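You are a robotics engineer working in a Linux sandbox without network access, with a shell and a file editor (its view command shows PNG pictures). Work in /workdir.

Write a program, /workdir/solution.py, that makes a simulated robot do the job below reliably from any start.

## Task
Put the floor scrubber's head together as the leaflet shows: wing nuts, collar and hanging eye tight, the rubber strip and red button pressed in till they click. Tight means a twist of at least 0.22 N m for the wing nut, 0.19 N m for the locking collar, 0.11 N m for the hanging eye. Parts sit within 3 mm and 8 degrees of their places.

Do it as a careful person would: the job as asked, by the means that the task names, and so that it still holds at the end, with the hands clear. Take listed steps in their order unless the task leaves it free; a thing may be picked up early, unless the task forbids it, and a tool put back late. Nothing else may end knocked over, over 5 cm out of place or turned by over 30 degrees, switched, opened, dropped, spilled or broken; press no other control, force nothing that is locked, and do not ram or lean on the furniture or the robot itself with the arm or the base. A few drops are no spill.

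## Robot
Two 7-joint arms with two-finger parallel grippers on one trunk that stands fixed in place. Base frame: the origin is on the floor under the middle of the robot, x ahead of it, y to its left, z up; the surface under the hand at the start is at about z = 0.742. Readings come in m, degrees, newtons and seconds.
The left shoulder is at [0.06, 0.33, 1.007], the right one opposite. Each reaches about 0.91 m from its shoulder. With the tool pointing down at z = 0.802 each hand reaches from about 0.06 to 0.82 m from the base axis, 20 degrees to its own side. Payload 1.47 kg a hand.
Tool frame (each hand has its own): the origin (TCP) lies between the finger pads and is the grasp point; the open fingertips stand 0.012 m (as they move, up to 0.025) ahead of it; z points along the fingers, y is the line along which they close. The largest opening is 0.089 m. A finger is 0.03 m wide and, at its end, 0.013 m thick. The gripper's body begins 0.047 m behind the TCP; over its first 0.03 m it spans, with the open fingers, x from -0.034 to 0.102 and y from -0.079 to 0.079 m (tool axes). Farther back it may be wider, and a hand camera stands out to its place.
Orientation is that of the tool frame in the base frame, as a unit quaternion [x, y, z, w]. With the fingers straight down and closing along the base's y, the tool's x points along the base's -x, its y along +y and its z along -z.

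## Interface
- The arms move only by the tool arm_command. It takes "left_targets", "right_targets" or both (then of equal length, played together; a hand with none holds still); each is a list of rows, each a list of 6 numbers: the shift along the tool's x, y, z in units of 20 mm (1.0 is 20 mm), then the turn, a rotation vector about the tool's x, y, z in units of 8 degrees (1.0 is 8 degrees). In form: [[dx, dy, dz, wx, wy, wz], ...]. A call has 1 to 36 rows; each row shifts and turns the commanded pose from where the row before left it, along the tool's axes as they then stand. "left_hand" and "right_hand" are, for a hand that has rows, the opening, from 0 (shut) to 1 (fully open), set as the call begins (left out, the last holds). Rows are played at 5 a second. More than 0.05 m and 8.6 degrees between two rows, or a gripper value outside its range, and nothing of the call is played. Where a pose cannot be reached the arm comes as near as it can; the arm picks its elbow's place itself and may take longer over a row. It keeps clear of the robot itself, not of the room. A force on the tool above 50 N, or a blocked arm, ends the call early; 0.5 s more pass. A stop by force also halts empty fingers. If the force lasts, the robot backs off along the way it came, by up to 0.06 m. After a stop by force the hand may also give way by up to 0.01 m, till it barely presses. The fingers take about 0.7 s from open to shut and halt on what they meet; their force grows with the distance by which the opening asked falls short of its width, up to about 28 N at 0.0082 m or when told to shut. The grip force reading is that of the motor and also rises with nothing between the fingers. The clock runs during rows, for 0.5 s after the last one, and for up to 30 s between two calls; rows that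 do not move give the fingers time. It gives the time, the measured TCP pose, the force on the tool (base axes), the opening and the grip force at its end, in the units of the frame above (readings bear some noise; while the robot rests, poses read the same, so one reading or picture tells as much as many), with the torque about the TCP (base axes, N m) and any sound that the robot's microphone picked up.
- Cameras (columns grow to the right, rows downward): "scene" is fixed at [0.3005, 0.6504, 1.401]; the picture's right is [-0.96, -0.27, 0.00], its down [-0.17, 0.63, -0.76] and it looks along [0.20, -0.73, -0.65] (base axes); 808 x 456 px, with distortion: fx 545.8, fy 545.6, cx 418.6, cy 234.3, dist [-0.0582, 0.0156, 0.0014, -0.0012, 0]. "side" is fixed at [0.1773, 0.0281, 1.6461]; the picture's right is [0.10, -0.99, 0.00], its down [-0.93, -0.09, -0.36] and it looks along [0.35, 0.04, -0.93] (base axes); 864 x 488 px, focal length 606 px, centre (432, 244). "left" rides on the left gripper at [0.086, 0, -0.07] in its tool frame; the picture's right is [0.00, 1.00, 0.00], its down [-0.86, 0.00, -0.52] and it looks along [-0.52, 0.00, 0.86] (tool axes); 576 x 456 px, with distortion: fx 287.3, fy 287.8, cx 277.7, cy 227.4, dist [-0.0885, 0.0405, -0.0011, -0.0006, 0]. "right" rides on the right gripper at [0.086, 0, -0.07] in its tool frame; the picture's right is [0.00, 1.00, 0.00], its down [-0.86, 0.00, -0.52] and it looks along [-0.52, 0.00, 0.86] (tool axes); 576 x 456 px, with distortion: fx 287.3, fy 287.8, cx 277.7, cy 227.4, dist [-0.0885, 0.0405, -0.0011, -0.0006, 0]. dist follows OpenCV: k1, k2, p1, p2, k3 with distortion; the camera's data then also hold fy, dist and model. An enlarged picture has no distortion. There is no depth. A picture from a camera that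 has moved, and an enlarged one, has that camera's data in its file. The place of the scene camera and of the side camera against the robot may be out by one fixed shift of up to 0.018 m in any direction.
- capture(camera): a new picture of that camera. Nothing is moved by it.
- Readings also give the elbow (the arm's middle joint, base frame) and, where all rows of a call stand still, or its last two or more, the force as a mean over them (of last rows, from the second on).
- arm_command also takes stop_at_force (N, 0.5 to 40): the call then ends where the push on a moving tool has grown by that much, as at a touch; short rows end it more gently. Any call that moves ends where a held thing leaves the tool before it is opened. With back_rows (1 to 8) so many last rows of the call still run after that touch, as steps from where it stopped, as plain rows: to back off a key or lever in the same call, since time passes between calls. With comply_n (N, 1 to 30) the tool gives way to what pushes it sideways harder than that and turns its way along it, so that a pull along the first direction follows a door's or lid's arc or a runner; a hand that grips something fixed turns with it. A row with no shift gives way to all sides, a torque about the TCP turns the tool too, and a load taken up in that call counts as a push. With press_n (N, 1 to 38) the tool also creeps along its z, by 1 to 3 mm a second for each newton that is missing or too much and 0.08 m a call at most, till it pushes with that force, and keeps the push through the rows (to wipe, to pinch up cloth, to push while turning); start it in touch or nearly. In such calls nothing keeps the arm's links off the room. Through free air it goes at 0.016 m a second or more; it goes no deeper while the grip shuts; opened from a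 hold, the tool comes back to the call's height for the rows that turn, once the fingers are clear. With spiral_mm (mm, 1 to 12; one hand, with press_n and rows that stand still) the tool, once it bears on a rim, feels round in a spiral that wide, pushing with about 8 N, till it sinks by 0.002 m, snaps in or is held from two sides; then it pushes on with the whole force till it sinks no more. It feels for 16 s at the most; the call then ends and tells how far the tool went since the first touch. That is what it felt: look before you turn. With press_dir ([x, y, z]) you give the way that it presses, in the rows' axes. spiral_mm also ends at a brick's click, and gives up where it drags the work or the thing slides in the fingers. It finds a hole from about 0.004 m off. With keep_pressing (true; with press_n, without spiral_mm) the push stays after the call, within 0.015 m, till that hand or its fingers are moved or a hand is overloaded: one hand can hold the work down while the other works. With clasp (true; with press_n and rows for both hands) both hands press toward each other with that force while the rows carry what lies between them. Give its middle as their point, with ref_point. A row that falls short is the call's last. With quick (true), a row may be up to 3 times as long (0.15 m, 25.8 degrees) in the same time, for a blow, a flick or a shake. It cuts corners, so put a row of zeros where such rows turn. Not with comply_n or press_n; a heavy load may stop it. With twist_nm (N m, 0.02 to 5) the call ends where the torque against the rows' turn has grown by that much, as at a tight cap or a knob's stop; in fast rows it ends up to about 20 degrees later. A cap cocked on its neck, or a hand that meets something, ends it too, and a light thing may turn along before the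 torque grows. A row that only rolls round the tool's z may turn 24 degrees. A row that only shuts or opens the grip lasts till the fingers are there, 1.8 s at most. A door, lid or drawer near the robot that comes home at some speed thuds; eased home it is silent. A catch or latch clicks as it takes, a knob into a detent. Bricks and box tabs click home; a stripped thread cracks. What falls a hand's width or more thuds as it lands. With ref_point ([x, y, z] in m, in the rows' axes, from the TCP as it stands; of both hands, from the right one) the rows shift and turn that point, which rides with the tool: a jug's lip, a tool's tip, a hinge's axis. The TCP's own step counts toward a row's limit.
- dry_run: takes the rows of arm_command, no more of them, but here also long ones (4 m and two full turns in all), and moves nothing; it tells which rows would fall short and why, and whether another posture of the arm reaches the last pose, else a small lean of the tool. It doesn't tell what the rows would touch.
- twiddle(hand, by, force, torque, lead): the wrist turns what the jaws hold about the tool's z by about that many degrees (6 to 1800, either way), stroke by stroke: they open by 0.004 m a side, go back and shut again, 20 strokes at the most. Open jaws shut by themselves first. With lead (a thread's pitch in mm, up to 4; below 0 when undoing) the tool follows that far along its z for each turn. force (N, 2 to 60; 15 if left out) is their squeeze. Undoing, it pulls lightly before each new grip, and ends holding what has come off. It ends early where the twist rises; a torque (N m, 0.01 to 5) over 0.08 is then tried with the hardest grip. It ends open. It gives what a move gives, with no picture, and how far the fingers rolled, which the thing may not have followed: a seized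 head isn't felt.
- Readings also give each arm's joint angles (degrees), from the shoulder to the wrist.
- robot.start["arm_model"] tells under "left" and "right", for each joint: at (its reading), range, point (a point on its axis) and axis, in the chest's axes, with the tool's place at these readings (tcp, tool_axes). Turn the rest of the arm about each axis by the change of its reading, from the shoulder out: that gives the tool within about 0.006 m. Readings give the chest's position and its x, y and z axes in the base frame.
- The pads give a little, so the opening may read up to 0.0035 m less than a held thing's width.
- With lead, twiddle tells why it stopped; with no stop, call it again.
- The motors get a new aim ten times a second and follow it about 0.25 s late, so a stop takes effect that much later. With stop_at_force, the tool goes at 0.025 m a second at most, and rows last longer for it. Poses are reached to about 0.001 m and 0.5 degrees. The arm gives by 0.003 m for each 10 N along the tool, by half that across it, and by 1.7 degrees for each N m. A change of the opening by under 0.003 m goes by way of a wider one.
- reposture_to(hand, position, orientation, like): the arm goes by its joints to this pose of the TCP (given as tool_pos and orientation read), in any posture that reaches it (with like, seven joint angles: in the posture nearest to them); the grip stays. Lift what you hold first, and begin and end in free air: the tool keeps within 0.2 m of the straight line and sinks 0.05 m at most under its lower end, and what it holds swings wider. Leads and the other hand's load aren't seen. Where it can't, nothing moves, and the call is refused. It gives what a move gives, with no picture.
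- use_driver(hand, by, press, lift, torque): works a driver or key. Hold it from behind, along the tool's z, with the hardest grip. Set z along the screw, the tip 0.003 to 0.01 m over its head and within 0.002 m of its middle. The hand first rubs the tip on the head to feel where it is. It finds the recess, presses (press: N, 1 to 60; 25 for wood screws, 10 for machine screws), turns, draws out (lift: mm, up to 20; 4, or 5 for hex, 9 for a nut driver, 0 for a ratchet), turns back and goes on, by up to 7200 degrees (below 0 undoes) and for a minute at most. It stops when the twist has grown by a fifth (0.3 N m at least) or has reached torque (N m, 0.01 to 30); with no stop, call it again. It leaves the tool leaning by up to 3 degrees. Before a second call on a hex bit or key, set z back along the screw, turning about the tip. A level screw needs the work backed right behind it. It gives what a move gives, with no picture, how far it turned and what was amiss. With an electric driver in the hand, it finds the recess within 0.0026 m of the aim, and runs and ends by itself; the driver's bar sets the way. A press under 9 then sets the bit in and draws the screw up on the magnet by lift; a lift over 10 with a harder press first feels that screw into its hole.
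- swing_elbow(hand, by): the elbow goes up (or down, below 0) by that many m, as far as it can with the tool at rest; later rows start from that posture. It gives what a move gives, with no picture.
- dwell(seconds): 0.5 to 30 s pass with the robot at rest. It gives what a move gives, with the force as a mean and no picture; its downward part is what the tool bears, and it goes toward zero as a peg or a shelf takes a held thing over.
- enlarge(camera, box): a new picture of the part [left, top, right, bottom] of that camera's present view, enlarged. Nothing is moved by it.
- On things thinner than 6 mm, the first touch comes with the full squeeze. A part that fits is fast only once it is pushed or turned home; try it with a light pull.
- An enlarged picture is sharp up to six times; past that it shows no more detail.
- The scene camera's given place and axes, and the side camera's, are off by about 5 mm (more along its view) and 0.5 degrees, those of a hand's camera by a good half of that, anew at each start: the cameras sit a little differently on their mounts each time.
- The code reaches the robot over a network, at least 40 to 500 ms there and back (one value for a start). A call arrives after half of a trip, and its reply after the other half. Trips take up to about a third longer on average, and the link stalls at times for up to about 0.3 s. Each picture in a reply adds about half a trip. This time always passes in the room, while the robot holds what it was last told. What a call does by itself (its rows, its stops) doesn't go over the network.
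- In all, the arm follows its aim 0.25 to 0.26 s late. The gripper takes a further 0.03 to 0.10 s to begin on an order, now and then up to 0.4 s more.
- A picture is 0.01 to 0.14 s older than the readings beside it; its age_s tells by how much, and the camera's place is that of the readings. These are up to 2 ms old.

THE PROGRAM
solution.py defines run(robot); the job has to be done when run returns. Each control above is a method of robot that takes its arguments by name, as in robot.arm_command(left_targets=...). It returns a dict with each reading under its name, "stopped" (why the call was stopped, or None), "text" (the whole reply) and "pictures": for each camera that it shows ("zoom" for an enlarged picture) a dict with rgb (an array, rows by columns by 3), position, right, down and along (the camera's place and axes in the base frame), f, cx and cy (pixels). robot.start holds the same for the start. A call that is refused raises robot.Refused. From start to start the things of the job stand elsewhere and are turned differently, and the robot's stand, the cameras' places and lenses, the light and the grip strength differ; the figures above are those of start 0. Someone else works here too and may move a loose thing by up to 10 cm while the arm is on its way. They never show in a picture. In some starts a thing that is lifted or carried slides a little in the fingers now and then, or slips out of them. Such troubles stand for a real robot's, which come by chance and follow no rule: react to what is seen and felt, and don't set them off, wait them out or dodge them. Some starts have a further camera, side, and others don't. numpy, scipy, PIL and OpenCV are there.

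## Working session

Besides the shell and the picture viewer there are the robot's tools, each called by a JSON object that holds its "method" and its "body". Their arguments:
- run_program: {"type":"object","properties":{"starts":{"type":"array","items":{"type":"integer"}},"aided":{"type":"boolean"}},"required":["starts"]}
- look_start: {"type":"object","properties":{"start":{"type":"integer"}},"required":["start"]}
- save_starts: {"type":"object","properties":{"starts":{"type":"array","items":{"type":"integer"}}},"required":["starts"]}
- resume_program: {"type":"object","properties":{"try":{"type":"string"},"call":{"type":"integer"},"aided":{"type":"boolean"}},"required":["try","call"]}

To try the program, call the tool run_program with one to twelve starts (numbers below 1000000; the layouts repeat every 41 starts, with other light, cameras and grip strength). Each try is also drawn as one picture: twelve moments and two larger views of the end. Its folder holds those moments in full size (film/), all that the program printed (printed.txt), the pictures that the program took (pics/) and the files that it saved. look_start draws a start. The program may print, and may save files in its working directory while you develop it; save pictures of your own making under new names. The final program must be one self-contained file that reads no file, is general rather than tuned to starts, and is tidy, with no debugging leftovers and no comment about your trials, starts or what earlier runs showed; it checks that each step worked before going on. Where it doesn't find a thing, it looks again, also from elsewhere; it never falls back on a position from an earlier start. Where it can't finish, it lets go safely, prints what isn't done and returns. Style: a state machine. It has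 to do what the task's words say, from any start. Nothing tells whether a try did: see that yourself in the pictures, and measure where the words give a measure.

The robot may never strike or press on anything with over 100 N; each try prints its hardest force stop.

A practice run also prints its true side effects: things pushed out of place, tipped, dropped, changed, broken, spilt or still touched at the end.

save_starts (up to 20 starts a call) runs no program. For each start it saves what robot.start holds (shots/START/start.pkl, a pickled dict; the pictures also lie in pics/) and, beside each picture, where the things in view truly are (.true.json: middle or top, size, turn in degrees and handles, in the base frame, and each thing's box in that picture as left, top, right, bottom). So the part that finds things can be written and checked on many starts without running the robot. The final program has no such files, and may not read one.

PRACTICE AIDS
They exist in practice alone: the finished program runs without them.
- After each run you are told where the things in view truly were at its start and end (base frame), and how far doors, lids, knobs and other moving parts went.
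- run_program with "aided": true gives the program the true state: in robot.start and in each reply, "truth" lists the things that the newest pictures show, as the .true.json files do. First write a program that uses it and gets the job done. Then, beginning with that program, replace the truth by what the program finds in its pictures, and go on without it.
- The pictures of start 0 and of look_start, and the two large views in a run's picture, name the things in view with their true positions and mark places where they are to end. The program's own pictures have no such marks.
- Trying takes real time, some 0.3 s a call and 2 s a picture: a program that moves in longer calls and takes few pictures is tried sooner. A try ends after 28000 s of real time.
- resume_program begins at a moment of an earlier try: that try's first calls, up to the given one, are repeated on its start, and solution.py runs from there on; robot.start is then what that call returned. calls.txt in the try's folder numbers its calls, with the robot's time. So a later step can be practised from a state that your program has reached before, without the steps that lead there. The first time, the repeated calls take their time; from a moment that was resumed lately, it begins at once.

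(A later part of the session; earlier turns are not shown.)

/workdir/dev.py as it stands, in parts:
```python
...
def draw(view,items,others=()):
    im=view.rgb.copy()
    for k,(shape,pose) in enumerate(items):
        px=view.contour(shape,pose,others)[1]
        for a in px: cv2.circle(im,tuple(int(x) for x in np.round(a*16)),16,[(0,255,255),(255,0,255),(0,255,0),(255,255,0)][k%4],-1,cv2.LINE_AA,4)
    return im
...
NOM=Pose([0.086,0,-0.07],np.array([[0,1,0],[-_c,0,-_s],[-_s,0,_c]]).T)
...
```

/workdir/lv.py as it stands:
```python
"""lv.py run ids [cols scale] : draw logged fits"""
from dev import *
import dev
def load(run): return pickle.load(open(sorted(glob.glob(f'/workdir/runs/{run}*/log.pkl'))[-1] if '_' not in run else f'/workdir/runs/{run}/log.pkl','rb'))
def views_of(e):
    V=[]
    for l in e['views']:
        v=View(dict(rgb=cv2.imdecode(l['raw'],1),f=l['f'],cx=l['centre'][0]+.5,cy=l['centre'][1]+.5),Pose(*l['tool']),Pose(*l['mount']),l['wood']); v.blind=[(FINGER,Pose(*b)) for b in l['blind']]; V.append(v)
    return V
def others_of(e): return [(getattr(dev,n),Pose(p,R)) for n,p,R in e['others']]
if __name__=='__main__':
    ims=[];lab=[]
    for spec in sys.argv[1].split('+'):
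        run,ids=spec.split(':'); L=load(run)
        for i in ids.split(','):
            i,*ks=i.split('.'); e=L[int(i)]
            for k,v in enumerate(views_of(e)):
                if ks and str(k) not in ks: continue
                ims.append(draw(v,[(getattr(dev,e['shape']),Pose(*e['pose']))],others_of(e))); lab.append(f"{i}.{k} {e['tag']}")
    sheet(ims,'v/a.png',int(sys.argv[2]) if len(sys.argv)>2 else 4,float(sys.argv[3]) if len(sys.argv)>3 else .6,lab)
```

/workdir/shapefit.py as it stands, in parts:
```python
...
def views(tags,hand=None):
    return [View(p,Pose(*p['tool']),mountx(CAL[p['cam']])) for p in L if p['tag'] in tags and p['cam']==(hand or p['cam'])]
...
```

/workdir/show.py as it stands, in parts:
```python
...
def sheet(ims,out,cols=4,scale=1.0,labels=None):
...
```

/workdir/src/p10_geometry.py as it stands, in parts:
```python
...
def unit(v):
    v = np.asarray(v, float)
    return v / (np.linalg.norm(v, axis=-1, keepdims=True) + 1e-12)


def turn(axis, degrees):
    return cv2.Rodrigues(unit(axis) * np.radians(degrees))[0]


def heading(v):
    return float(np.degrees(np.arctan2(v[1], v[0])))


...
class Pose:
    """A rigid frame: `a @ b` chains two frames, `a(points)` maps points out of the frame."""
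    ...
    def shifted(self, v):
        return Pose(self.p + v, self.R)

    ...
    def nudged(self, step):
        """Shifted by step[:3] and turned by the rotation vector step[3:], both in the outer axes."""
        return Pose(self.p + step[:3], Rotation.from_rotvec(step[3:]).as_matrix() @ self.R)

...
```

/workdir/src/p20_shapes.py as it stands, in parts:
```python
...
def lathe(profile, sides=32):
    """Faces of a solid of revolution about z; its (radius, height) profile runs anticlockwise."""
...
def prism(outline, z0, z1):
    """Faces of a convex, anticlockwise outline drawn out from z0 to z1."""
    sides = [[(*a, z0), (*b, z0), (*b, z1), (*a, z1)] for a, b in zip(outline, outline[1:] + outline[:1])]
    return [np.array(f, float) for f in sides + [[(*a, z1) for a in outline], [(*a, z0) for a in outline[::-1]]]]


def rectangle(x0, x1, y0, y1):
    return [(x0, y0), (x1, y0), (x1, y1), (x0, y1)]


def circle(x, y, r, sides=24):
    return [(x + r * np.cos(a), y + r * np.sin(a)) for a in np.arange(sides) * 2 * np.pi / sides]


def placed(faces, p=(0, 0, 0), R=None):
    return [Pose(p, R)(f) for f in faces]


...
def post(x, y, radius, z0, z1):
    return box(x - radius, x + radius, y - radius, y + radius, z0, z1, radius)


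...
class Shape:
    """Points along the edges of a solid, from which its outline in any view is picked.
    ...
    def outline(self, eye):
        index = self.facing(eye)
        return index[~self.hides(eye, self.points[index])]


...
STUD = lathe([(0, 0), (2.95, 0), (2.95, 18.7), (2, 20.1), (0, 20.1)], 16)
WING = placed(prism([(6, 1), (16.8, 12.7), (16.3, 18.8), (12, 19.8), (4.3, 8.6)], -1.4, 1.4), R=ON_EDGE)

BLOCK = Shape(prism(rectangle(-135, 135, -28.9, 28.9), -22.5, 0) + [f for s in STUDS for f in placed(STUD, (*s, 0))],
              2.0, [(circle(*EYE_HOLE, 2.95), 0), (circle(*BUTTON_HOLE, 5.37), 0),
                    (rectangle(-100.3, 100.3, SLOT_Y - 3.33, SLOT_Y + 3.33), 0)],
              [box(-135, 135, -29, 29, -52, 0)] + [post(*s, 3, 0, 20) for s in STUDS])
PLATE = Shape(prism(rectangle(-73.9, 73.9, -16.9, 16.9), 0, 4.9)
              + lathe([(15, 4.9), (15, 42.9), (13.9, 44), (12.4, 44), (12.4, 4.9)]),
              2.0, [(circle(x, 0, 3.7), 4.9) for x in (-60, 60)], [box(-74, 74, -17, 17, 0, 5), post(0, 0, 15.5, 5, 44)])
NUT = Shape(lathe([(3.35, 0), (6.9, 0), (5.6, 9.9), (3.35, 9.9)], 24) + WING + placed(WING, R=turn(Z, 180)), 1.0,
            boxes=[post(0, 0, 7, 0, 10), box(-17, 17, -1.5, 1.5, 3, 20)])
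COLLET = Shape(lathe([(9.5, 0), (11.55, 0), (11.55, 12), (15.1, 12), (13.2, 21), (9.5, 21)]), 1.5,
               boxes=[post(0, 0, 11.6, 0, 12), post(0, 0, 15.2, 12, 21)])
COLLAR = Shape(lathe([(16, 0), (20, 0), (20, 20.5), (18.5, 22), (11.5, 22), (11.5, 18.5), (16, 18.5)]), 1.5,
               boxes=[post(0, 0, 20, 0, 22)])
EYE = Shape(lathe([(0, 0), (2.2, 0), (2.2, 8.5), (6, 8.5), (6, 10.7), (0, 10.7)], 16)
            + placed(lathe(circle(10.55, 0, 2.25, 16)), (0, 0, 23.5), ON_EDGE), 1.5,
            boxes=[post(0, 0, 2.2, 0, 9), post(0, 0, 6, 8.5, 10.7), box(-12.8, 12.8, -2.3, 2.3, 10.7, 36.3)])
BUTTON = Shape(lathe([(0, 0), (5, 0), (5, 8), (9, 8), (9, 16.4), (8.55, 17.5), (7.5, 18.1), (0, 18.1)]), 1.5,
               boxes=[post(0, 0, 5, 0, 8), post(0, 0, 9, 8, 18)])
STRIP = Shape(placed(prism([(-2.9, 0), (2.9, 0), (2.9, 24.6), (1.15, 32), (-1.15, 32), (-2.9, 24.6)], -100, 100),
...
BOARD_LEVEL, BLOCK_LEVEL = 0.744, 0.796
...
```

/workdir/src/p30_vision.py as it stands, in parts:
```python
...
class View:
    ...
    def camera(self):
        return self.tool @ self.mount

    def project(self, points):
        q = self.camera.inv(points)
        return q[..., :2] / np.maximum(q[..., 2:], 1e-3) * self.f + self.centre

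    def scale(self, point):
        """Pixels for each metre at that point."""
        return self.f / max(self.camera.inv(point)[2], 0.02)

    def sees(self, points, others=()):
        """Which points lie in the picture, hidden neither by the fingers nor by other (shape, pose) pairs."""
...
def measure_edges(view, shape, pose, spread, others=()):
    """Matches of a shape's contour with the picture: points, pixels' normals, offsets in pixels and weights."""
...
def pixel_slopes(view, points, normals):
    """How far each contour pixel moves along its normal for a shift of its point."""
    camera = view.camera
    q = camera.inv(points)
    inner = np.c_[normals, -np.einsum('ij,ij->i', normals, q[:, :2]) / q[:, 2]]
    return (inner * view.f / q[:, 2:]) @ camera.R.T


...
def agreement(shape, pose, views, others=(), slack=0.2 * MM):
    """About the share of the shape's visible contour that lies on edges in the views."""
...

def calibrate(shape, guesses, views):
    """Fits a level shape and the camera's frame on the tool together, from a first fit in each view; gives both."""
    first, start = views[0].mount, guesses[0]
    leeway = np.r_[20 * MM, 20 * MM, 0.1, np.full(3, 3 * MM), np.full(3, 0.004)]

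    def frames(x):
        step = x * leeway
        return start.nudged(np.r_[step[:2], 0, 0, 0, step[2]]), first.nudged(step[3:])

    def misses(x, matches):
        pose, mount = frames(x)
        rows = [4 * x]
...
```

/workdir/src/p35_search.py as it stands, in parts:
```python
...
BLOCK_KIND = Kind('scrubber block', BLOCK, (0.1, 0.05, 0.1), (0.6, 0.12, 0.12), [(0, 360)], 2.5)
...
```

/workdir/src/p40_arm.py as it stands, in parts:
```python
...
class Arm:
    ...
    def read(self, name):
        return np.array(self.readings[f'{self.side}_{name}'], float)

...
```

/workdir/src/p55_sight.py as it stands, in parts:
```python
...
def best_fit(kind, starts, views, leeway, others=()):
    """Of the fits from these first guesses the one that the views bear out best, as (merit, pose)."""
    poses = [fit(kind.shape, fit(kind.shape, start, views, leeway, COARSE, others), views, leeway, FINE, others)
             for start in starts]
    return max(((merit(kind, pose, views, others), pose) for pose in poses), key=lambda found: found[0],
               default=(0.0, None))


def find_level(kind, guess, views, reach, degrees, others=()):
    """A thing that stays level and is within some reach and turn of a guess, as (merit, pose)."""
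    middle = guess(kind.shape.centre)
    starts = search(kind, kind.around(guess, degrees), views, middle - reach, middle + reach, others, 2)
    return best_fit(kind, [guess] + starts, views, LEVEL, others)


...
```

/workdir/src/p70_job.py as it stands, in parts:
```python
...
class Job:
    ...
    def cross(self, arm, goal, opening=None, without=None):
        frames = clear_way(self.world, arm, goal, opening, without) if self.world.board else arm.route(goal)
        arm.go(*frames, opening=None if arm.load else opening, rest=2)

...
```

View /workdir/v/a.png

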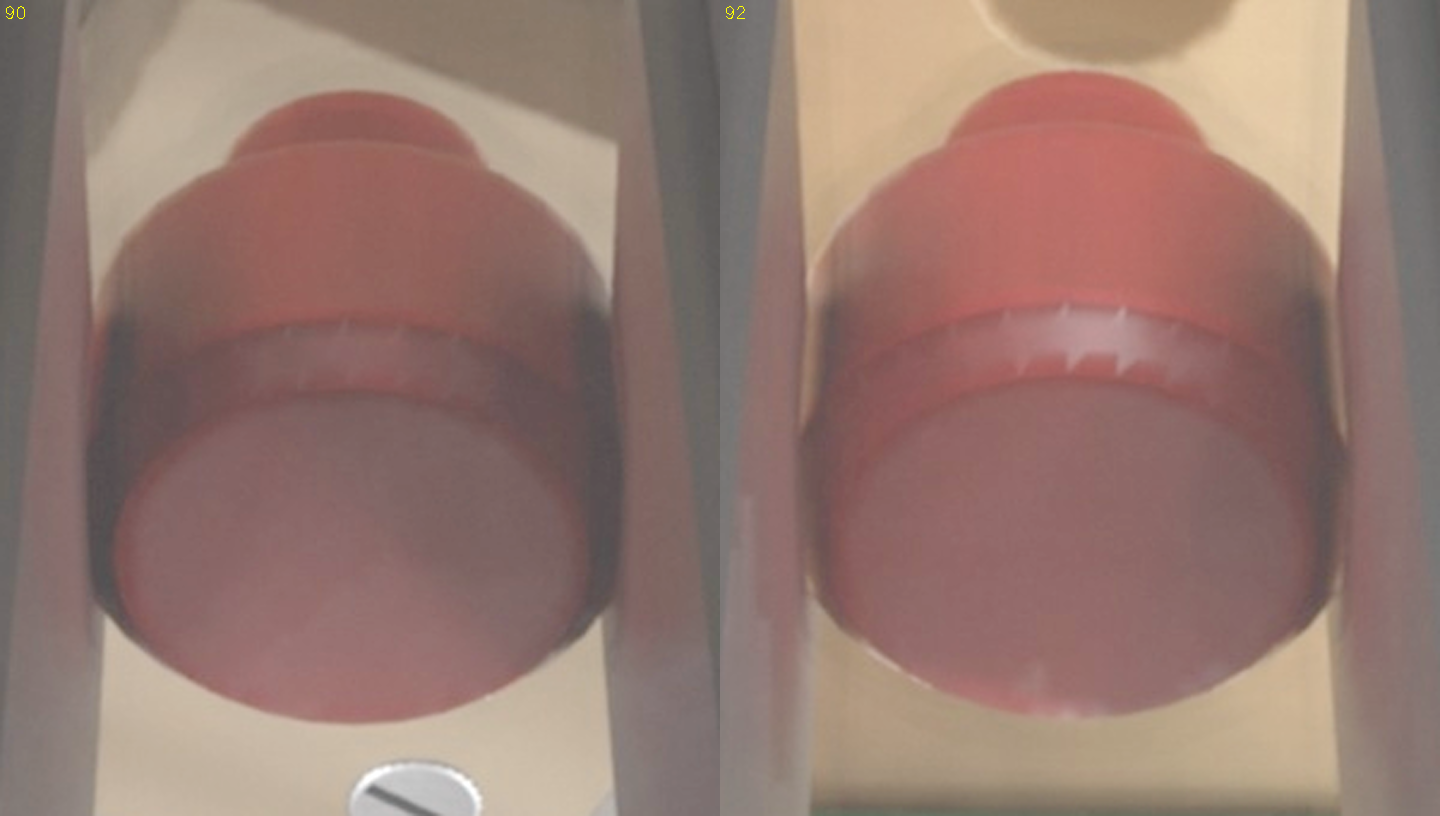

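```bash
cd /workdir; cat > prof.py <<'EOF'
"""joint profile fit over logged view sets"""
from lv import *
def button(d): return Shape(lathe([(0,0),(d['rb'],0),(d['rs'],d['hb']),(d['rs'],d['hs']),(d['ro'],d['hs']),(d['ro'],d['zc']),(d['rt'],d['H']),(0,d['H'])]),1)
def collet(d): return Shape(lathe([(d['ri'],0),(d['rs'],0),(d['rs'],d['hs']),(d['ro'],d['hs']),(d['rt'],d['H']),(d['ri'],d['H'])]),1.5)
def joint(make,d,keys,sets,spreads=(.8,.6,.5,.4,.3,.2,.2,.15,.15,.15)):
    d=dict(d); poses=[s[0] for s in sets]; xs=np.zeros((len(sets),6))
    for sp in spreads:
        S=make(d); dS=[]
        for k in keys:
            S2=make({**d,k:d[k]+1e-3})
            if S2.points.shape!=S.points.shape: S2=make({**d,k:d[k]-1e-3}); dS.append(-(S2.points-S.points)*1e3)
            else: dS.append((S2.points-S.points)*1e3)
        n=len(keys)+6*len(sets); H=np.zeros((n,n)); g=np.zeros(n); H[:len(keys),:len(keys)]=np.eye(len(keys))*2
        for j,(p0,V,O,lee) in enumerate(sets):
            pose=poses[j]; sc=np.r_[np.multiply(lee[:3],MM),np.radians(lee[3:])]; sl_=slice(len(keys)+6*j,len(keys)+6*j+6)
            H[sl_,sl_]+=np.eye(6); g[sl_]-=xs[j]; piv=pose(S.centre)
            for v in V:
                i=S.outline(pose.inv(v.camera.p)); i=i[v.sees(pose(S.points[i]),O)]
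                m=measure_edges(v,S,pose,sp*MM,O)
                if not m: continue
                P,nm,o,w=m; sl=pixel_slopes(v,P,nm); J=np.zeros((len(P),n))
                for a,x in enumerate(dS): J[:,a]=np.einsum('ij,ij->i',x[i]@pose.R.T,sl)
                J[:,sl_]=np.c_[sl,np.cross(P-piv,sl)]*sc; w=w*.3/(0.12*MM*v.scale(piv))**2
                H+=J.T@(J*w[:,None]); g+=J.T@(o*w)
        x=np.linalg.solve(H,g)
        for k,dx in zip(keys,x): d[k]+=dx
        xs+=x[len(keys):].reshape(-1,6)
        for j,(p0,V,O,lee) in enumerate(sets):
            sc=np.r_[np.multiply(lee[:3],MM),np.radians(lee[3:])]; F=Pose(p0(S.centre)); poses[j]=F@Pose().nudged(xs[j]*sc)@F.inv@p0
    return d,poses,xs
def st(e,key,lee): return (Pose(*e[key]),views_of(e),others_of(e),lee)
if __name__=='__main__':
    L=load('026_start14'); ims=[]
    for make,d,keys,sets in((button,dict(rb=4.4,hb=1,rs=4.9,hs=8.3,ro=9,zc=16,rt=7.3,H=18),['rb','rs','hs','ro','zc','rt'],[st(L[89],'pose',(.5,.5,.3,.1,.1,0)),st(L[90],'guess',(.3,.3,.3,1,1,0)),st(L[100],'pose',(.5,.5,.5,.1,.1,0))]),
      (collet,dict(ri=9.5,rs=11.55,hs=12,ro=15.1,rt=13.2,H=21),['ri','rs','hs','ro','rt','H'],[st(L[54],'pose',(.5,.5,.3,.1,.1,0)),st(L[55],'guess',(.3,.3,.3,1,1,0)),st(L[62],'pose',(.5,.5,1,2,2,0))])):
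        d,poses,xs=joint(make,d,keys,sets); print({k:round(v,2) for k,v in d.items()}); print(xs)
        for p,s in zip(poses,sets):
            print(agreement(make(d),p,s[1],s[2])); ims+=[draw(v,[(make(d),p)],s[2]) for v in s[1][:1]]
    sheet(ims,'v/a.png',3,.8,[str(i) for i in range(len(ims))])
EOF
python prof.py
```

```text
{'rb': np.float64(4.19), 'hb': 1, 'rs': np.float64(5.0), 'hs': np.float64(8.97), 'ro': np.float64(8.98), 'zc': np.float64(16.17), 'rt': np.float64(7.18), 'H': 18}
[[-0.13 -0.01 -0.01 -0.02 -0.01  0.  ]
 [-1.03 -0.33  1.57 -0.73 -0.16  0.  ]
 [-0.02  0.12  0.92 -0.02 -0.    0.  ]]
0.5948934951132276
0.4893693728366541
0.5824451228295846
{'ri': np.float64(10.21), 'rs': np.float64(11.86), 'hs': np.float64(11.98), 'ro': np.float64(15.29), 'rt': np.float64(13.51), 'H': np.float64(20.67)}
[[-0.5  -0.24 -0.48  0.04  0.04  0.  ]
 [ 0.46 -0.65 -0.04  0.33  0.11  0.  ]
 [-0.12  0.16 -0.47 -1.05 -0.79  0.  ]]
0.8016412585086651
0.6098920811817876
0.709158942125724
```

View /workdir/v/a.png

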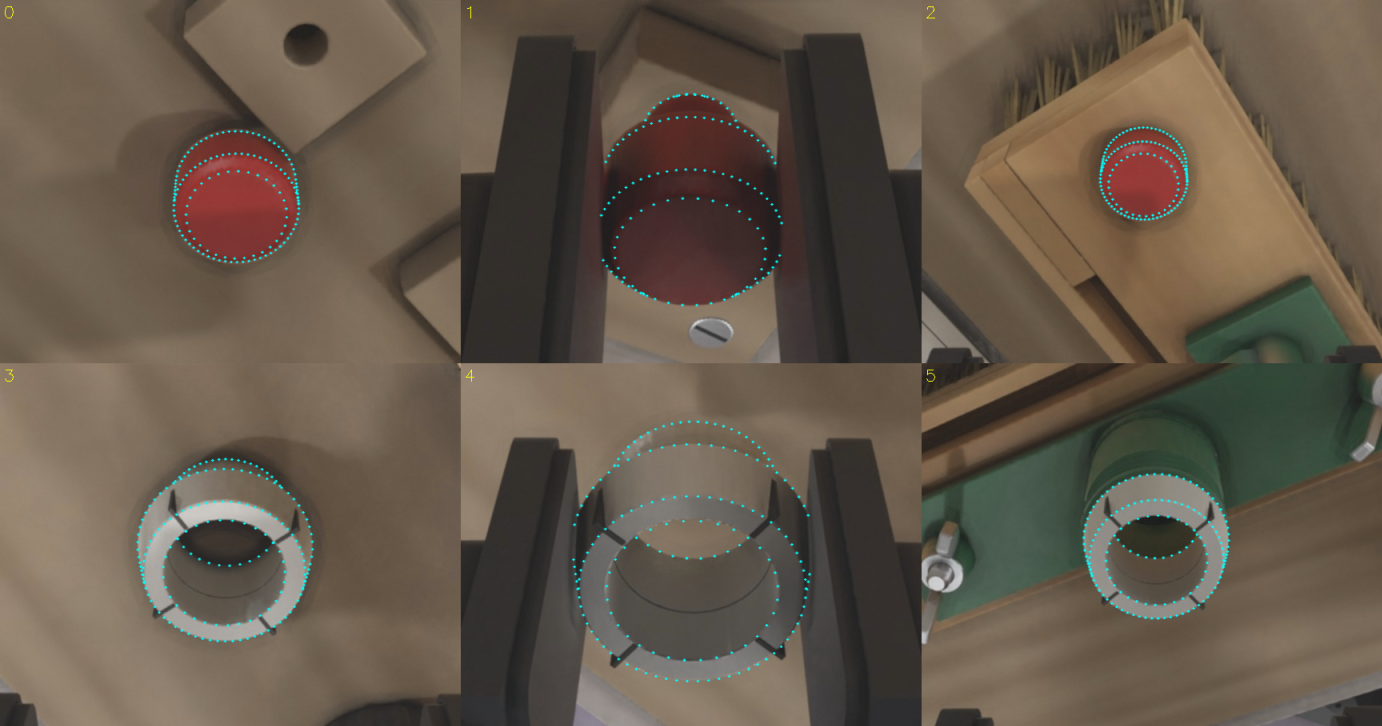

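```bash
cd /workdir; cat > t.py <<'EOF'
from prof import *
UP=turn(X,90)
def plate(d):
    f=prism(rectangle(-d['L'],d['L'],-d['W'],d['W']),0,d['T'])+lathe([(d['ro'],d['T']),(d['ro'],d['H']-d['c']),(d['rt'],d['H']),(d['ri'],d['H']),(d['ri'],d['T'])])
    return Shape(f,1.5,[(circle(s*d['hx'],0,d['hr']),d['T']) for s in(-1,1)])
def collar(d): return Shape(lathe([(16,0),(d['ro'],0),(d['ro'],d['H']-d['c']),(d['rt'],d['H']),(d['ri'],d['H']),(d['ri'],d['H']-d['t']),(16,d['H']-d['t'])]),1.5)
def eye(d):
    f=lathe([(0,0),(d['rs'],0),(d['rs'],d['hs']),(d['rc'],d['hs']),(d['rc'],d['hc']),(0,d['hc'])],16)
    return Shape(f+placed(lathe(circle(d['R'],0,d['r'],16)),(0,0,d['zc']),UP),1.5)
def nut(d):
    f=lathe([(d['ri'],0),(d['r0'],0),(d['r1'],d['h']),(d['ri'],d['h'])],24)
    w=placed(prism([(d['x0'],d['z0']),(d['x1'],d['z1']),(d['x2'],d['z2']),(d['x3'],d['z3']),(d['x4'],d['z4'])],-d['t'],d['t']),R=UP)
    return Shape(f+w+placed(w,R=turn(Z,180)),1)
A=load('026_start14'); B=load('026_start1'); ims=[]
lk=(.5,.5,.2,.1,.1,1); hd=(.3,.3,.3,1,1,1); se=(.5,.5,.5,.5,.5,1)
for S0,make,d,keys,sets in(
 (PLATE,plate,dict(L=73.9,W=16.9,T=4.9,ro=15,H=44,c=1.1,rt=13.9,ri=12.4,hx=60,hr=3.7),'L W T ro H c rt ri hr'.split(),[st(A[10],'pose',lk),st(A[11],'guess',hd),st(A[16],'pose',se),st(B[18],'pose',lk),st(B[19],'guess',hd),st(B[24],'pose',se)]),
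 (COLLAR,collar,dict(ro=20,H=22,c=1.5,rt=18.5,ri=11.5,t=3.5),'c rt ri t H'.split(),[st(A[63],'pose',lk),st(A[64],'guess',hd),st(A[69],'pose',se),st(A[74],'pose',se)]),
 (EYE,eye,dict(rs=2.2,hs=8.5,rc=6,hc=10.7,R=10.55,r=2.25,zc=23.5),'rs hs rc hc R r'.split(),[st(A[75],'pose',lk),st(A[76],'guess',hd),st(A[78],'pose',hd),st(A[83],'pose',se),st(A[88],'pose',se)]),
 (NUT,nut,dict(ri=3.35,r0=6.9,r1=5.6,h=9.9,x0=6,z0=1,x1=16.8,z1=12.7,x2=16.3,z2=18.8,x3=12,z3=19.8,x4=4.3,z4=8.6,t=1.4),'ri r0 r1 h x1 z1 x2 z2 x3 z3 x4 z4 z0 t'.split(),[st(A[17],'pose',lk),st(A[18],'guess',hd),st(A[32],'pose',lk),st(A[33],'guess',hd),st(B[25],'pose',lk),st(B[26],'guess',hd),st(B[39],'pose',lk),st(A[26],'pose',se)]),
 (COLLET,collet,dict(ri=10.1,rs=11.7,hs=12,ro=15.1,rt=13.4,H=21),['ri','rs','hs','rt','H'],[st(A[54],'pose',lk),st(A[55],'guess',hd),st(A[62],'pose',(.5,.5,1,2,2,0))])):
    d,poses,xs=joint(make,d,keys,sets,(.4,.3,.2,.2,.15,.15,.15)); print({k:float(round(v,2)) for k,v in d.items()})
    print([(round(agreement(S0,fit(S0,s[0],s[1],s[3],FINE,s[2]),s[1],s[2]),2),round(agreement(make(d),p,s[1],s[2]),2)) for p,s in zip(poses,sets)],xs[:,2])
    if S0 is not COLLET: ims+=[draw(sets[k][1][0],[(make(d),poses[k])],sets[k][2]) for k in (0,1)]
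sheet(ims,'v/a.png',4,.65,[str(i) for i in range(len(ims))])
EOF
python t.py
```

```text
{'L': 73.96, 'W': 16.86, 'T': 4.87, 'ro': 14.97, 'H': 43.43, 'c': 1.0, 'rt': 13.88, 'ri': 12.4, 'hx': 60.0, 'hr': 3.77}
[(0.41, 0.44), (0.45, 0.46), (0.37, 0.38), (0.42, 0.43), (0.4, 0.42), (0.41, 0.42)] [1.25 0.97 0.25 0.86 1.22 0.16]
{'ro': 20.0, 'H': 21.99, 'c': 1.67, 'rt': 18.6, 'ri': 11.6, 't': 3.57}
[(0.46, 0.5), (0.55, 0.56), (0.57, 0.59), (0.5, 0.53)] [-0.14  0.49  0.13  0.18]
{'rs': 1.9, 'hs': 9.68, 'rc': 5.97, 'hc': 10.89, 'R': 10.44, 'r': 2.25, 'zc': 23.5}
[(0.5, 0.61), (0.59, 0.62), (0.61, 0.64), (0.43, 0.52), (0.48, 0.5)] [ 0.14  0.31  0.09 -0.08 -0.19]
{'ri': 3.37, 'r0': 7.0, 'r1': 5.65, 'h': 9.81, 'x0': 6.0, 'z0': -0.27, 'x1': 16.84, 'z1': 12.48, 'x2': 16.5, 'z2': 18.55, 'x3': 11.95, 'z3': 19.39, 'x4': 4.39, 'z4': 8.54, 't': 1.47}
[(0.48, 0.54), (0.6, 0.63), (0.51, 0.51), (0.54, 0.57), (0.55, 0.57), (0.58, 0.62), (0.62, 0.69), (0.56, 0.6)] [-1.47  0.69  0.61  0.77  0.59  0.61  0.95  0.41]
{'ri': 10.2, 'rs': 11.87, 'hs': 11.44, 'ro': 15.1, 'rt': 13.52, 'H': 20.63}
[(0.38, 0.75), (0.4, 0.61), (0.39, 0.65)] [-0.58  0.21 -0.43]
```

View /workdir/v/a.png

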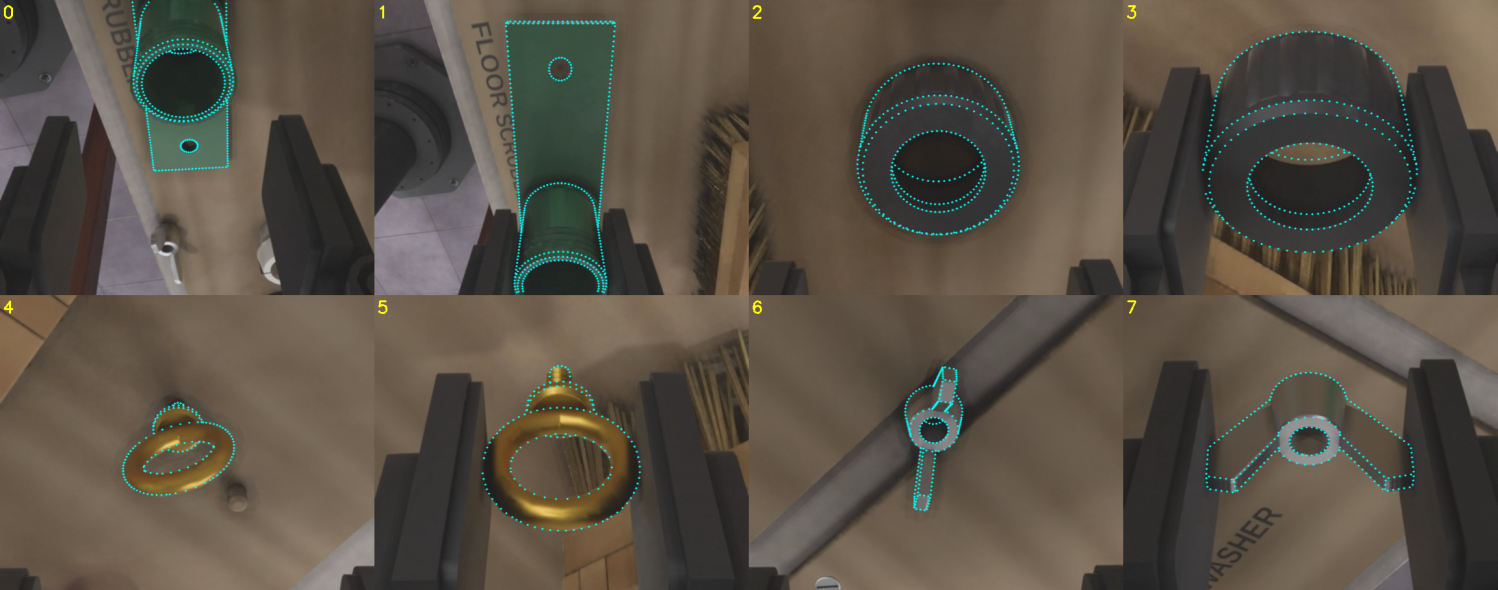

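```bash
cd /workdir; python - <<'EOF'
import re
def sub(f,a,b):
    s=open(f).read(); assert s.count(a)==1,(f,a,s.count(a)); open(f,'w').write(s.replace(a,b))
f='src/p20_shapes.py'
sub(f,"prism([(6, 1), (16.8, 12.7), (16.3, 18.8), (12, 19.8), (4.3, 8.6)], -1.4, 1.4)","prism([(6, 0.2), (16.85, 12.5), (16.5, 18.6), (12, 19.5), (4.4, 8.6)], -1.45, 1.45)")
sub(f,"lathe([(3.35, 0), (6.9, 0), (5.6, 9.9), (3.35, 9.9)], 24)","lathe([(3.35, 0), (7, 0), (5.65, 9.85), (3.35, 9.85)], 24)")
sub(f,"lathe([(15, 4.9), (15, 42.9), (13.9, 44), (12.4, 44), (12.4, 4.9)])","lathe([(15, 4.9), (15, 42.6), (13.9, 43.6), (12.4, 43.6), (12.4, 4.9)])")
sub(f,"lathe([(9.5, 0), (11.55, 0), (11.55, 12), (15.1, 12), (13.2, 21), (9.5, 21)])","lathe([(10.2, 0), (11.8, 0), (11.8, 11.6), (15.1, 11.6), (13.5, 20.7), (10.2, 20.7)])")
sub(f,"lathe([(16, 0), (20, 0), (20, 20.5), (18.5, 22), (11.5, 22), (11.5, 18.5), (16, 18.5)])","lathe([(16, 0), (20, 0), (20, 20.35), (18.6, 22), (11.6, 22), (11.6, 18.4), (16, 18.4)])")
sub(f,"lathe([(0, 0), (2.2, 0), (2.2, 8.5), (6, 8.5), (6, 10.7), (0, 10.7)], 16)","lathe([(0, 0), (1.95, 0), (1.95, 9.4), (6, 9.4), (6, 10.9), (0, 10.9)], 16)")
sub(f,"circle(10.55, 0, 2.25, 16)","circle(10.45, 0, 2.25, 16)")
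sub(f,"lathe([(0, 0), (5, 0), (5, 8), (9, 8), (9, 16.4), (8.55, 17.5), (7.5, 18.1), (0, 18.1)])","lathe([(0, 0), (4.2, 0), (5, 1), (5, 8.9), (9, 8.9), (9, 16.15), (7.2, 18), (0, 18)])")
sub(f,"boxes=[post(0, 0, 5, 0, 8), post(0, 0, 9, 8, 18)]","boxes=[post(0, 0, 5, 0, 9), post(0, 0, 9, 9, 18)]")
EOF
cat src/p35_search.py; cat > t.py <<'EOF'
from lv import *
import time
for run,s,ids in(('026_start1',1,(3,7,11,15)),('026_start14',14,(3,7))):
    L=load(run); S=pickle.load(open(f'shots/{s}/start.pkl','rb'))
    for n,i in enumerate(ids):
        arm=Arm(None,('right','left')[n%2],dict(S)); V=views_of(L[i]); t=time.time()
        for v in V: v.mount=arm.mount
        G=[]
        for k in range(3):
            pair=V[2*k:2*k+2]; g=Pose(*L[i-3+k]['guess'])
            level=find_level(BLOCK_KIND,g,pair,0.016,4)[1]
            q,p=best_fit(BLOCK_KIND,[level.shifted(dz*MM*unit(level.p-pair[0].camera.p)) for dz in(-5,0,5)],pair,(6,6,4,0.5,0.5,3)); G+=[p]*2; print('  %.2f'%q,p.p*1000,end='')
        G0=[Pose([*G[0].p[:2],BLOCK_LEVEL],turn(Z,heading(G[0].R[:,0])))]
        b,m=calibrate(BLOCK,G0[0],G,V)
        print('\n',run,i,(NOM.inv@m).p*1000,[round(agreement(BLOCK,b,[v]),2) for v in V],'%.1fs'%(time.time()-t))
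EOF
python - <<'EOF'
def sub(f,a,b):
    s=open(f).read(); assert s.count(a)==1,(f,a,s.count(a)); open(f,'w').write(s.replace(a,b))
f='/workdir/src/p30_vision.py'
sub(f,'''def calibrate(shape, guesses, views):
    """Fits a level shape and the camera's frame on the tool together, from a first fit in each view; gives both."""
    first, start = views[0].mount, guesses[0]
''','''def calibrate(shape, start, guesses, views):
    """Fits a level shape and the camera's frame on the tool together, from a free fit in each view; gives both."""
    first = views[0].mount
''')
EOF
python t.py
```

```text
# ---------------------------------------------------------------- finding things

DIRECTIONS = 12
ROUND = 0


def resting(shape, R, level):
    """The shape turned by R and at rest on that level, with its middle over the origin."""
    return Pose([*-(R @ shape.centre)[:2], level - (shape.corners @ R[2]).min()], R)


class Kind:
    """What a thing looks like, and the ways in which it can lie: (tilt about its x, period of its yaw)."""

    def __init__(self, name, shape, tone, spread, ways, pixel=1.0):
        self.name, self.shape, self.ways, self.pixel = name, shape, ways, pixel * MM
        self.tone, self.spread = np.float32(tone), np.float32(spread)
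        self.round = (0, ROUND) in ways

    def likeness(self, tones):
        return np.exp(-0.5 * (((tones - self.tone) / self.spread) ** 2).sum(-1))

    def stances(self, level):
        step = np.degrees(3.2 * self.pixel / self.shape.radius)
        return [resting(self.shape, turn(Z, yaw) @ turn(X, tilt), level) for tilt, period in self.ways
                for yaw in np.linspace(0, period, int(period / step) + 1, endpoint=False)]

    def around(self, pose, degrees):
        """The pose, moved over the origin and turned to both sides about the vertical."""
        middle = pose(self.shape.centre)
        count = int(np.radians(degrees) * self.shape.radius / (3 * self.pixel) + 0.9)
        return [pose.turned(turn(Z, yaw), middle).shifted(middle * [-1, -1, 0])
                for yaw in np.linspace(-degrees, degrees, 2 * count + 1) * bool(count)]


class Overhead:
    """A view redrawn from straight above: one layer for each direction of edge, and one for the kind's colour."""

    def __init__(self, view, kind, low, high, level, others):
        self.view, self.low, self.level, self.pixel = view, low, level, kind.pixel
        xs, ys = (np.arange(a, b + 2 * kind.pixel, kind.pixel) for a, b in zip(low, high))
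        grid = np.dstack([*np.meshgrid(xs, ys, indexing='ij'), np.full((len(xs), len(ys)), level)])
        pixels = view.project(grid).astype(np.float32)
        free = view.rgb.any(2).astype(np.uint8)
        for shape, pose in [*view.blind, *others]:
            cv2.fillConvexPoly(free, cv2.convexHull(view.project(pose(shape.corners)).astype(np.int32)), 0)
        self.free = cv2.erode(cv2.remap(free, pixels, None, cv2.INTER_NEAREST), np.ones((5, 5)))
        blur = max(0.5, 0.45 * kind.pixel * view.scale(grid.mean((0, 1))))
        tones = cv2.remap(cv2.GaussianBlur(view.tones(), (0, 0), blur), pixels, None, cv2.INTER_LINEAR)
        gx, gy = (cv2.Scharr(tones * np.float32([1, 2, 2]), -1, dx, 1 - dx, scale=1 / 32) for dx in (0, 1))
        xx, xy, yy = (gx * gx).sum(2), (gx * gy).sum(2), (gy * gy).sum(2)
        layers = []
        for a in np.arange(DIRECTIONS) * np.pi / DIRECTIONS:
            across = np.float32(np.cos(a) ** 2) * xx + np.float32(np.sin(2 * a)) * xy + np.float32(np.sin(a) ** 2) * yy
            clear = across / (across + 0.03 ** 2) * (across / (xx + yy + 1e-9)) ** 4
            clear = cv2.GaussianBlur(clear, (0, 0), 0.7)
            layers.append(clear - 0.6 * cv2.blur(clear, (11, 11)))
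        colour = kind.likeness(tones)
        self.coloured = (colour > 0.5) * self.free
        around = cv2.blur(colour, (2 * int(1.2 * kind.shape.radius / kind.pixel) + 1,) * 2)
        self.layers = np.array(layers + [colour - 0.2 - 0.6 * around], np.float32) * self.free

    def cells(self, points):
        """Where the points show in the layers."""
        eye = self.view.camera.p
        return ((eye + (points - eye) * (self.level - eye[2]) / (points - eye)[:, 2:])[:, :2] - self.low) / self.pixel

    def scores(self, shape, pose, half):
        """How well the shape's edges and its colour match, for each shift of the pose by up to `half` cells."""
        index = shape.facing(pose.inv(self.view.camera.p))
        cells = self.cells(pose(shape.points[index]))
        along = self.cells(pose(shape.points[index] + shape.stretches[index])) - cells
        drawn = np.cumsum(np.linalg.norm(along, axis=1))
        count = 60 + int(600 * shape.radius)
        some = np.searchsorted(drawn, (np.arange(count) + 0.5) / count * drawn[-1])
        cells, along = cells[some], along[some]
        layer = np.round(np.arctan2(along[:, 0], -along[:, 1]) / np.pi * DIRECTIONS).astype(int) % DIRECTIONS
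        windows = sliding_window_view(self.layers, (2 * half + 1, 2 * half + 1), (1, 2))
        edge, skin = (np.clip(np.round(c).astype(int) - half, 0, np.array(windows.shape[1:3]) - 1).T
                      for c in (cells, self.cells(pose(shape.skin))))
        return (all_round(windows[layer, edge[0], edge[1]], unit(along), np.ones(count))
                + 0.3 * windows[-1, skin[0], skin[1]].mean(0))


def search(kind, stances, views, low, high, others=(), count=6):
    """The likeliest poses of a kind whose middle lies between two corners, roughly and best first."""
    shape, low, high = kind.shape, np.asarray(low[:2]), np.asarray(high[:2])
    level = np.mean([stance(shape.points)[:, 2].mean() for stance in stances[:: len(stances) // 5 + 1]])
    margin = shape.radius + 0.03
    sheets = [Overhead(view, kind, low - margin, high + margin, level, others) for view in views]
    widest = min(0.17 * min(view.camera.p[2] - level for view in views) * kind.pixel / MM, 70 * kind.pixel)
    tiles = np.ceil((high - low) / widest).astype(int)
    half = int(((high - low) / tiles).max() / 2 / kind.pixel) + 1
    found = []
    for tile in np.ndindex(*tiles):
        middle = np.r_[low + (np.array(tile) + 0.5) * (high - low) / tiles, 0]
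        i, j = np.round((middle[:2] - low + margin) / kind.pixel).astype(int)
        reach = half + int(0.8 * shape.radius / kind.pixel)
        patch = np.s_[max(i - reach, 0):i + reach, max(j - reach, 0):j + reach]
        useful = [sheet for sheet in sheets if sheet.free[patch].mean() > 0.1]
        if sum(sheet.coloured[patch].sum() for sheet in useful) < 40:
            continue
        for stance in stances:
            scores = sum(sheet.scores(shape, stance.shifted(middle), half) for sheet in useful) / max(len(useful), 1.5)
            best = np.array(np.unravel_index(scores.argmax(), scores.shape))
            found.append((scores.max(), stance.shifted(middle + np.r_[(best - half) * kind.pixel, 0])))
    chosen = []
    for _, pose in sorted(found, key=lambda item: -item[0]):
        if len(chosen) < count and all(np.linalg.norm(pose(shape.centre) - other(shape.centre)) > 0.012
                                       or angle(pose.axis, other.axis) > 30 for other in chosen):
            chosen.append(pose)
    return chosen


def merit(kind, pose, views, others=()):
    """How well edges and colour in the views bear a pose out, from 0 to 1."""
    skin = pose(kind.shape.skin)
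    tones = np.concatenate([view.tones_at(skin)[view.sees(skin, others)] for view in views])
    colour = kind.likeness(tones).mean() if len(tones) else 0.0
    return agreement(kind.shape, pose, views, others, 0.35 * MM) * min(1.0, colour / 0.5)


BOARD_KIND = Kind('board', BOARD, (0, 0, 0), (9, 9, 9), [], 2.0)
BLOCK_KIND = Kind('scrubber block', BLOCK, (0.1, 0.05, 0.1), (0.6, 0.12, 0.12), [(0, 360)], 2.5)
PLATE_KIND = Kind('socket plate', PLATE, (-0.4, -0.45, 0.03), (0.7, 0.2, 0.12), [(0, 180), (92.7, 360)], 2.0)
NUT_KIND = Kind('wing nut', NUT, (-0.1, -0.08, -0.14), (0.9, 0.08, 0.08), [(0, 180), (105.5, 360)])
COLLET_KIND = Kind('collet', COLLET, (0.2, -0.1, -0.13), (0.6, 0.08, 0.08),
                   [(0, ROUND), (73.5, 360), (101.9, 360), (180, ROUND)], 1.2)
COLLAR_KIND = Kind('locking collar', COLLAR, (-0.62, -0.1, -0.16), (0.4, 0.08, 0.09),
                   [(0, ROUND), (90, 360), (180, ROUND)], 1.3)
EYE_KIND = Kind('hanging eye', EYE, (-0.2, 0.1, 0.38), (0.8, 0.13, 0.19), [(0, 180), (98.7, 360)])
BUTTON_KIND = Kind('red button', BUTTON, (-0.3, 0.55, -0.08), (0.7, 0.24, 0.14),
                   [(0, ROUND), (63.4, 360), (90, 360), (180, ROUND)])
STRIP_KIND = Kind('rubber strip', STRIP, (-0.62, -0.09, -0.15), (0.4, 0.08, 0.09), [(0, 180), (90, 360)], 1.8)
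  0.44 [640.56  33.3  791.5 ]  0.61 [640.84  32.64 790.3 ]  0.70 [640.97  32.99 790.94]
 026_start1 3 [-1.5   2.15 -4.18] [0.6, 0.58, 0.63, 0.57, 0.74, 0.41] 2.2s
  0.61 [644.25  32.74 792.11]  0.63 [641.56  35.69 791.57]  0.65 [637.36  32.95 791.64]
 026_start1 7 [ 2.19 -0.17 -5.6 ] [0.59, 0.59, 0.51, 0.41, 0.22, 0.45] 2.1s
  0.42 [640.38  33.5  791.59]  0.62 [640.54  32.51 790.34]  0.67 [641.01  33.03 791.01]
 026_start1 11 [-1.42  1.32 -4.26] [0.58, 0.5, 0.62, 0.61, 0.69, 0.45] 2.2s
  0.58 [644.21  32.53 792.4 ]  0.63 [641.68  35.78 791.89]  0.61 [637.54  32.9  791.65]
 026_start1 15 [ 1.59 -0.69 -5.36] [0.59, 0.4, 0.62, 0.45, 0.6, 0.47] 2.3s
  0.50 [598.1  115.34 790.23]  0.59 [597.02 117.98 791.41]  0.69 [602.54 118.19 792.45]
 026_start14 3 [ 1.92 -0.44 -3.87] [0.38, 0.46, 0.59, 0.57, 0.68, 0.51] 2.8s
  0.64 [599.59 116.3  798.23]  0.60 [599.13 116.48 797.57]  0.67 [599.58 115.87 797.92]
 026_start14 7 [-1.48 -2.07  0.63] [0.63, 0.41, 0.58, 0.54, 0.59, 0.59] 2.4s
```

```bash
cd /workdir; cat > t.py <<'EOF'
from lv import *
import time
def cal(shape,start,guesses,views,spreads,rot=0.004):
    first=views[0].mount
    leeway = np.r_[20 * MM, 20 * MM, 0.1, np.full(3, 3 * MM), np.full(3, rot)]
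    def frames(x):
        step = x * leeway
        return start.nudged(np.r_[step[:2], 0, 0, 0, step[2]]), first.nudged(step[3:])
    def misses(x, matches):
        pose, mount = frames(x)
        rows = [4 * x]
        for view, points, pixels, normals, weights in matches:
            view.mount = mount
            rows.append(((view.project(pose(points)) - pixels) * normals).sum(1) * np.sqrt(weights))
        return np.concatenate(rows)
    x = np.zeros(9)
    for spread in spreads:
        matches = []
        for view, guess in zip(views, guesses):
            found = measure_edges(view, shape, guess, spread * MM)
            if found:
                points, normals, offsets, weights = found
                matches.append((view, guess.inv(points), view.project(points) + offsets[:, None] * normals, normals, weights))
        r = least_squares(misses, x, args=(matches,), loss='soft_l1'); x=r.x
        pose, mount = frames(x)
        guesses = [pose] * len(views)
        for view in views: view.mount = mount
    for v in views: v.mount=first
    return pose,mount,np.sqrt(np.mean(r.fun**2))
for run,s,ids in(('026_start1',1,(3,7,11,15)),('026_start14',14,(3,7))):
    L=load(run); S=pickle.load(open(f'shots/{s}/start.pkl','rb'))
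    for n,i in enumerate(ids):
        arm=Arm(None,('right','left')[n%2],dict(S)); V=views_of(L[i]); t=time.time()
        for v in V: v.mount=arm.mount
        G=[]
        for k in range(3):
            pair=V[2*k:2*k+2]; g=Pose(*L[i-3+k]['guess'])
            level=find_level(BLOCK_KIND,g,pair,0.016,4)[1]
            q,p=best_fit(BLOCK_KIND,[level.shifted(dz*MM*unit(level.p-pair[0].camera.p)) for dz in(-5,0,5)],pair,(6,6,4,0.5,0.5,3)); G+=[p]*2
        G0=Pose([*G[0].p[:2],BLOCK_LEVEL],turn(Z,heading(G[0].R[:,0])))
        print(run,i,'given',(NOM.inv@arm.mount).p*1000,Rotation.from_matrix((NOM.inv@arm.mount).R).as_rotvec(degrees=True))
        for sp in((.2,),(.2,.4,.3,.2,.15)):
            b,m,e=cal(BLOCK,G0,G,V,sp)
            for v in V: v.mount=m
            d=NOM.inv@m
            print('   ',d.p*1000,Rotation.from_matrix(d.R).as_rotvec(degrees=True),'tcp seen at',m.inv([0,0,.03])*1000,b.p[:2]*1000,[round(agreement(BLOCK,b,[v]),2) for v in V],'%.2f'%e)
            for v in V: v.mount=arm.mount
EOF
python t.py
```

```text
026_start1 3 given [-1.3  -1.42  0.42] [ 0.04 -0.1  -0.08]
    [-1.27  2.17 -3.94] [ 0.33 -0.09 -0.07] tcp seen at [  1.46  20.43 133.9 ] [640.97  32.91] [0.56, 0.39, 0.58, 0.53, 0.73, 0.42] 0.51
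    [-1.5   2.15 -4.18] [ 0.32 -0.04 -0.04] tcp seen at [  1.58  20.44 134.14] [641.02  32.81] [0.6, 0.58, 0.63, 0.57, 0.74, 0.41] 0.37
026_start1 7 given [-0.7  -0.47 -1.07] [ 0.04 -0.05 -0.08]
    [ 2.19 -0.41 -5.46] [-0.2   0.   -0.04] tcp seen at [ -2.21  21.77 135.61] [640.84  32.74] [0.59, 0.57, 0.32, 0.3, 0.41, 0.46] 0.55
    [ 2.17 -0.17 -5.59] [-0.12  0.   -0.05] tcp seen at [ -2.19  21.72 135.71] [640.9   32.53] [0.59, 0.59, 0.49, 0.4, 0.23, 0.45] 0.38
026_start1 11 given [-1.3  -1.42  0.42] [ 0.04 -0.1  -0.08]
    [-1.16  1.38 -4.07] [ 0.13 -0.09 -0.07] tcp seen at [  1.35  20.77 134.1 ] [640.89  32.85] [0.55, 0.56, 0.59, 0.54, 0.68, 0.43] 0.55
    [-1.41  1.32 -4.26] [ 0.12 -0.03 -0.03] tcp seen at [  1.47  20.79 134.29] [640.93  32.8 ] [0.58, 0.5, 0.62, 0.61, 0.69, 0.45] 0.37
026_start1 15 given [-0.7  -0.47 -1.07] [ 0.04 -0.05 -0.08]
    [ 1.62 -0.69 -5.27] [-0.28  0.13  0.02] tcp seen at [ -1.91  21.86 135.45] [640.94  32.76] [0.6, 0.44, 0.62, 0.52, 0.6, 0.46] 0.45
    [ 1.59 -0.69 -5.36] [-0.28  0.13  0.03] tcp seen at [ -1.89  21.86 135.54] [640.95  32.81] [0.59, 0.4, 0.62, 0.45, 0.6, 0.47] 0.38
026_start14 3 given [-1.5  -1.53  0.01] [ 0.06  0.05 -0.17]
    [ 1.98 -0.38 -3.91] [-0.34 -0.14 -0.22] tcp seen at [ -1.74  21.4  134.12] [599.26 116.02] [0.38, 0.47, 0.59, 0.56, 0.66, 0.51] 0.51
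    [ 1.9  -0.45 -3.86] [-0.37 -0.11 -0.24] tcp seen at [ -1.74  21.41 134.08] [599.23 116.02] [0.37, 0.46, 0.6, 0.58, 0.68, 0.52] 0.41
026_start14 7 given [-0.73 -0.7  -0.78] [ 0.04 -0.02 -0.06]
    [-1.49 -2.07  0.65] [0.02 0.17 0.07] tcp seen at [  1.14  23.95 129.42] [599.59 116.19] [0.63, 0.42, 0.58, 0.54, 0.59, 0.58] 0.40
    [-1.48 -2.08  0.63] [0.02 0.17 0.06] tcp seen at [  1.13  23.94 129.44] [599.59 116.2 ] [0.63, 0.41, 0.58, 0.54, 0.6, 0.59] 0.36
```

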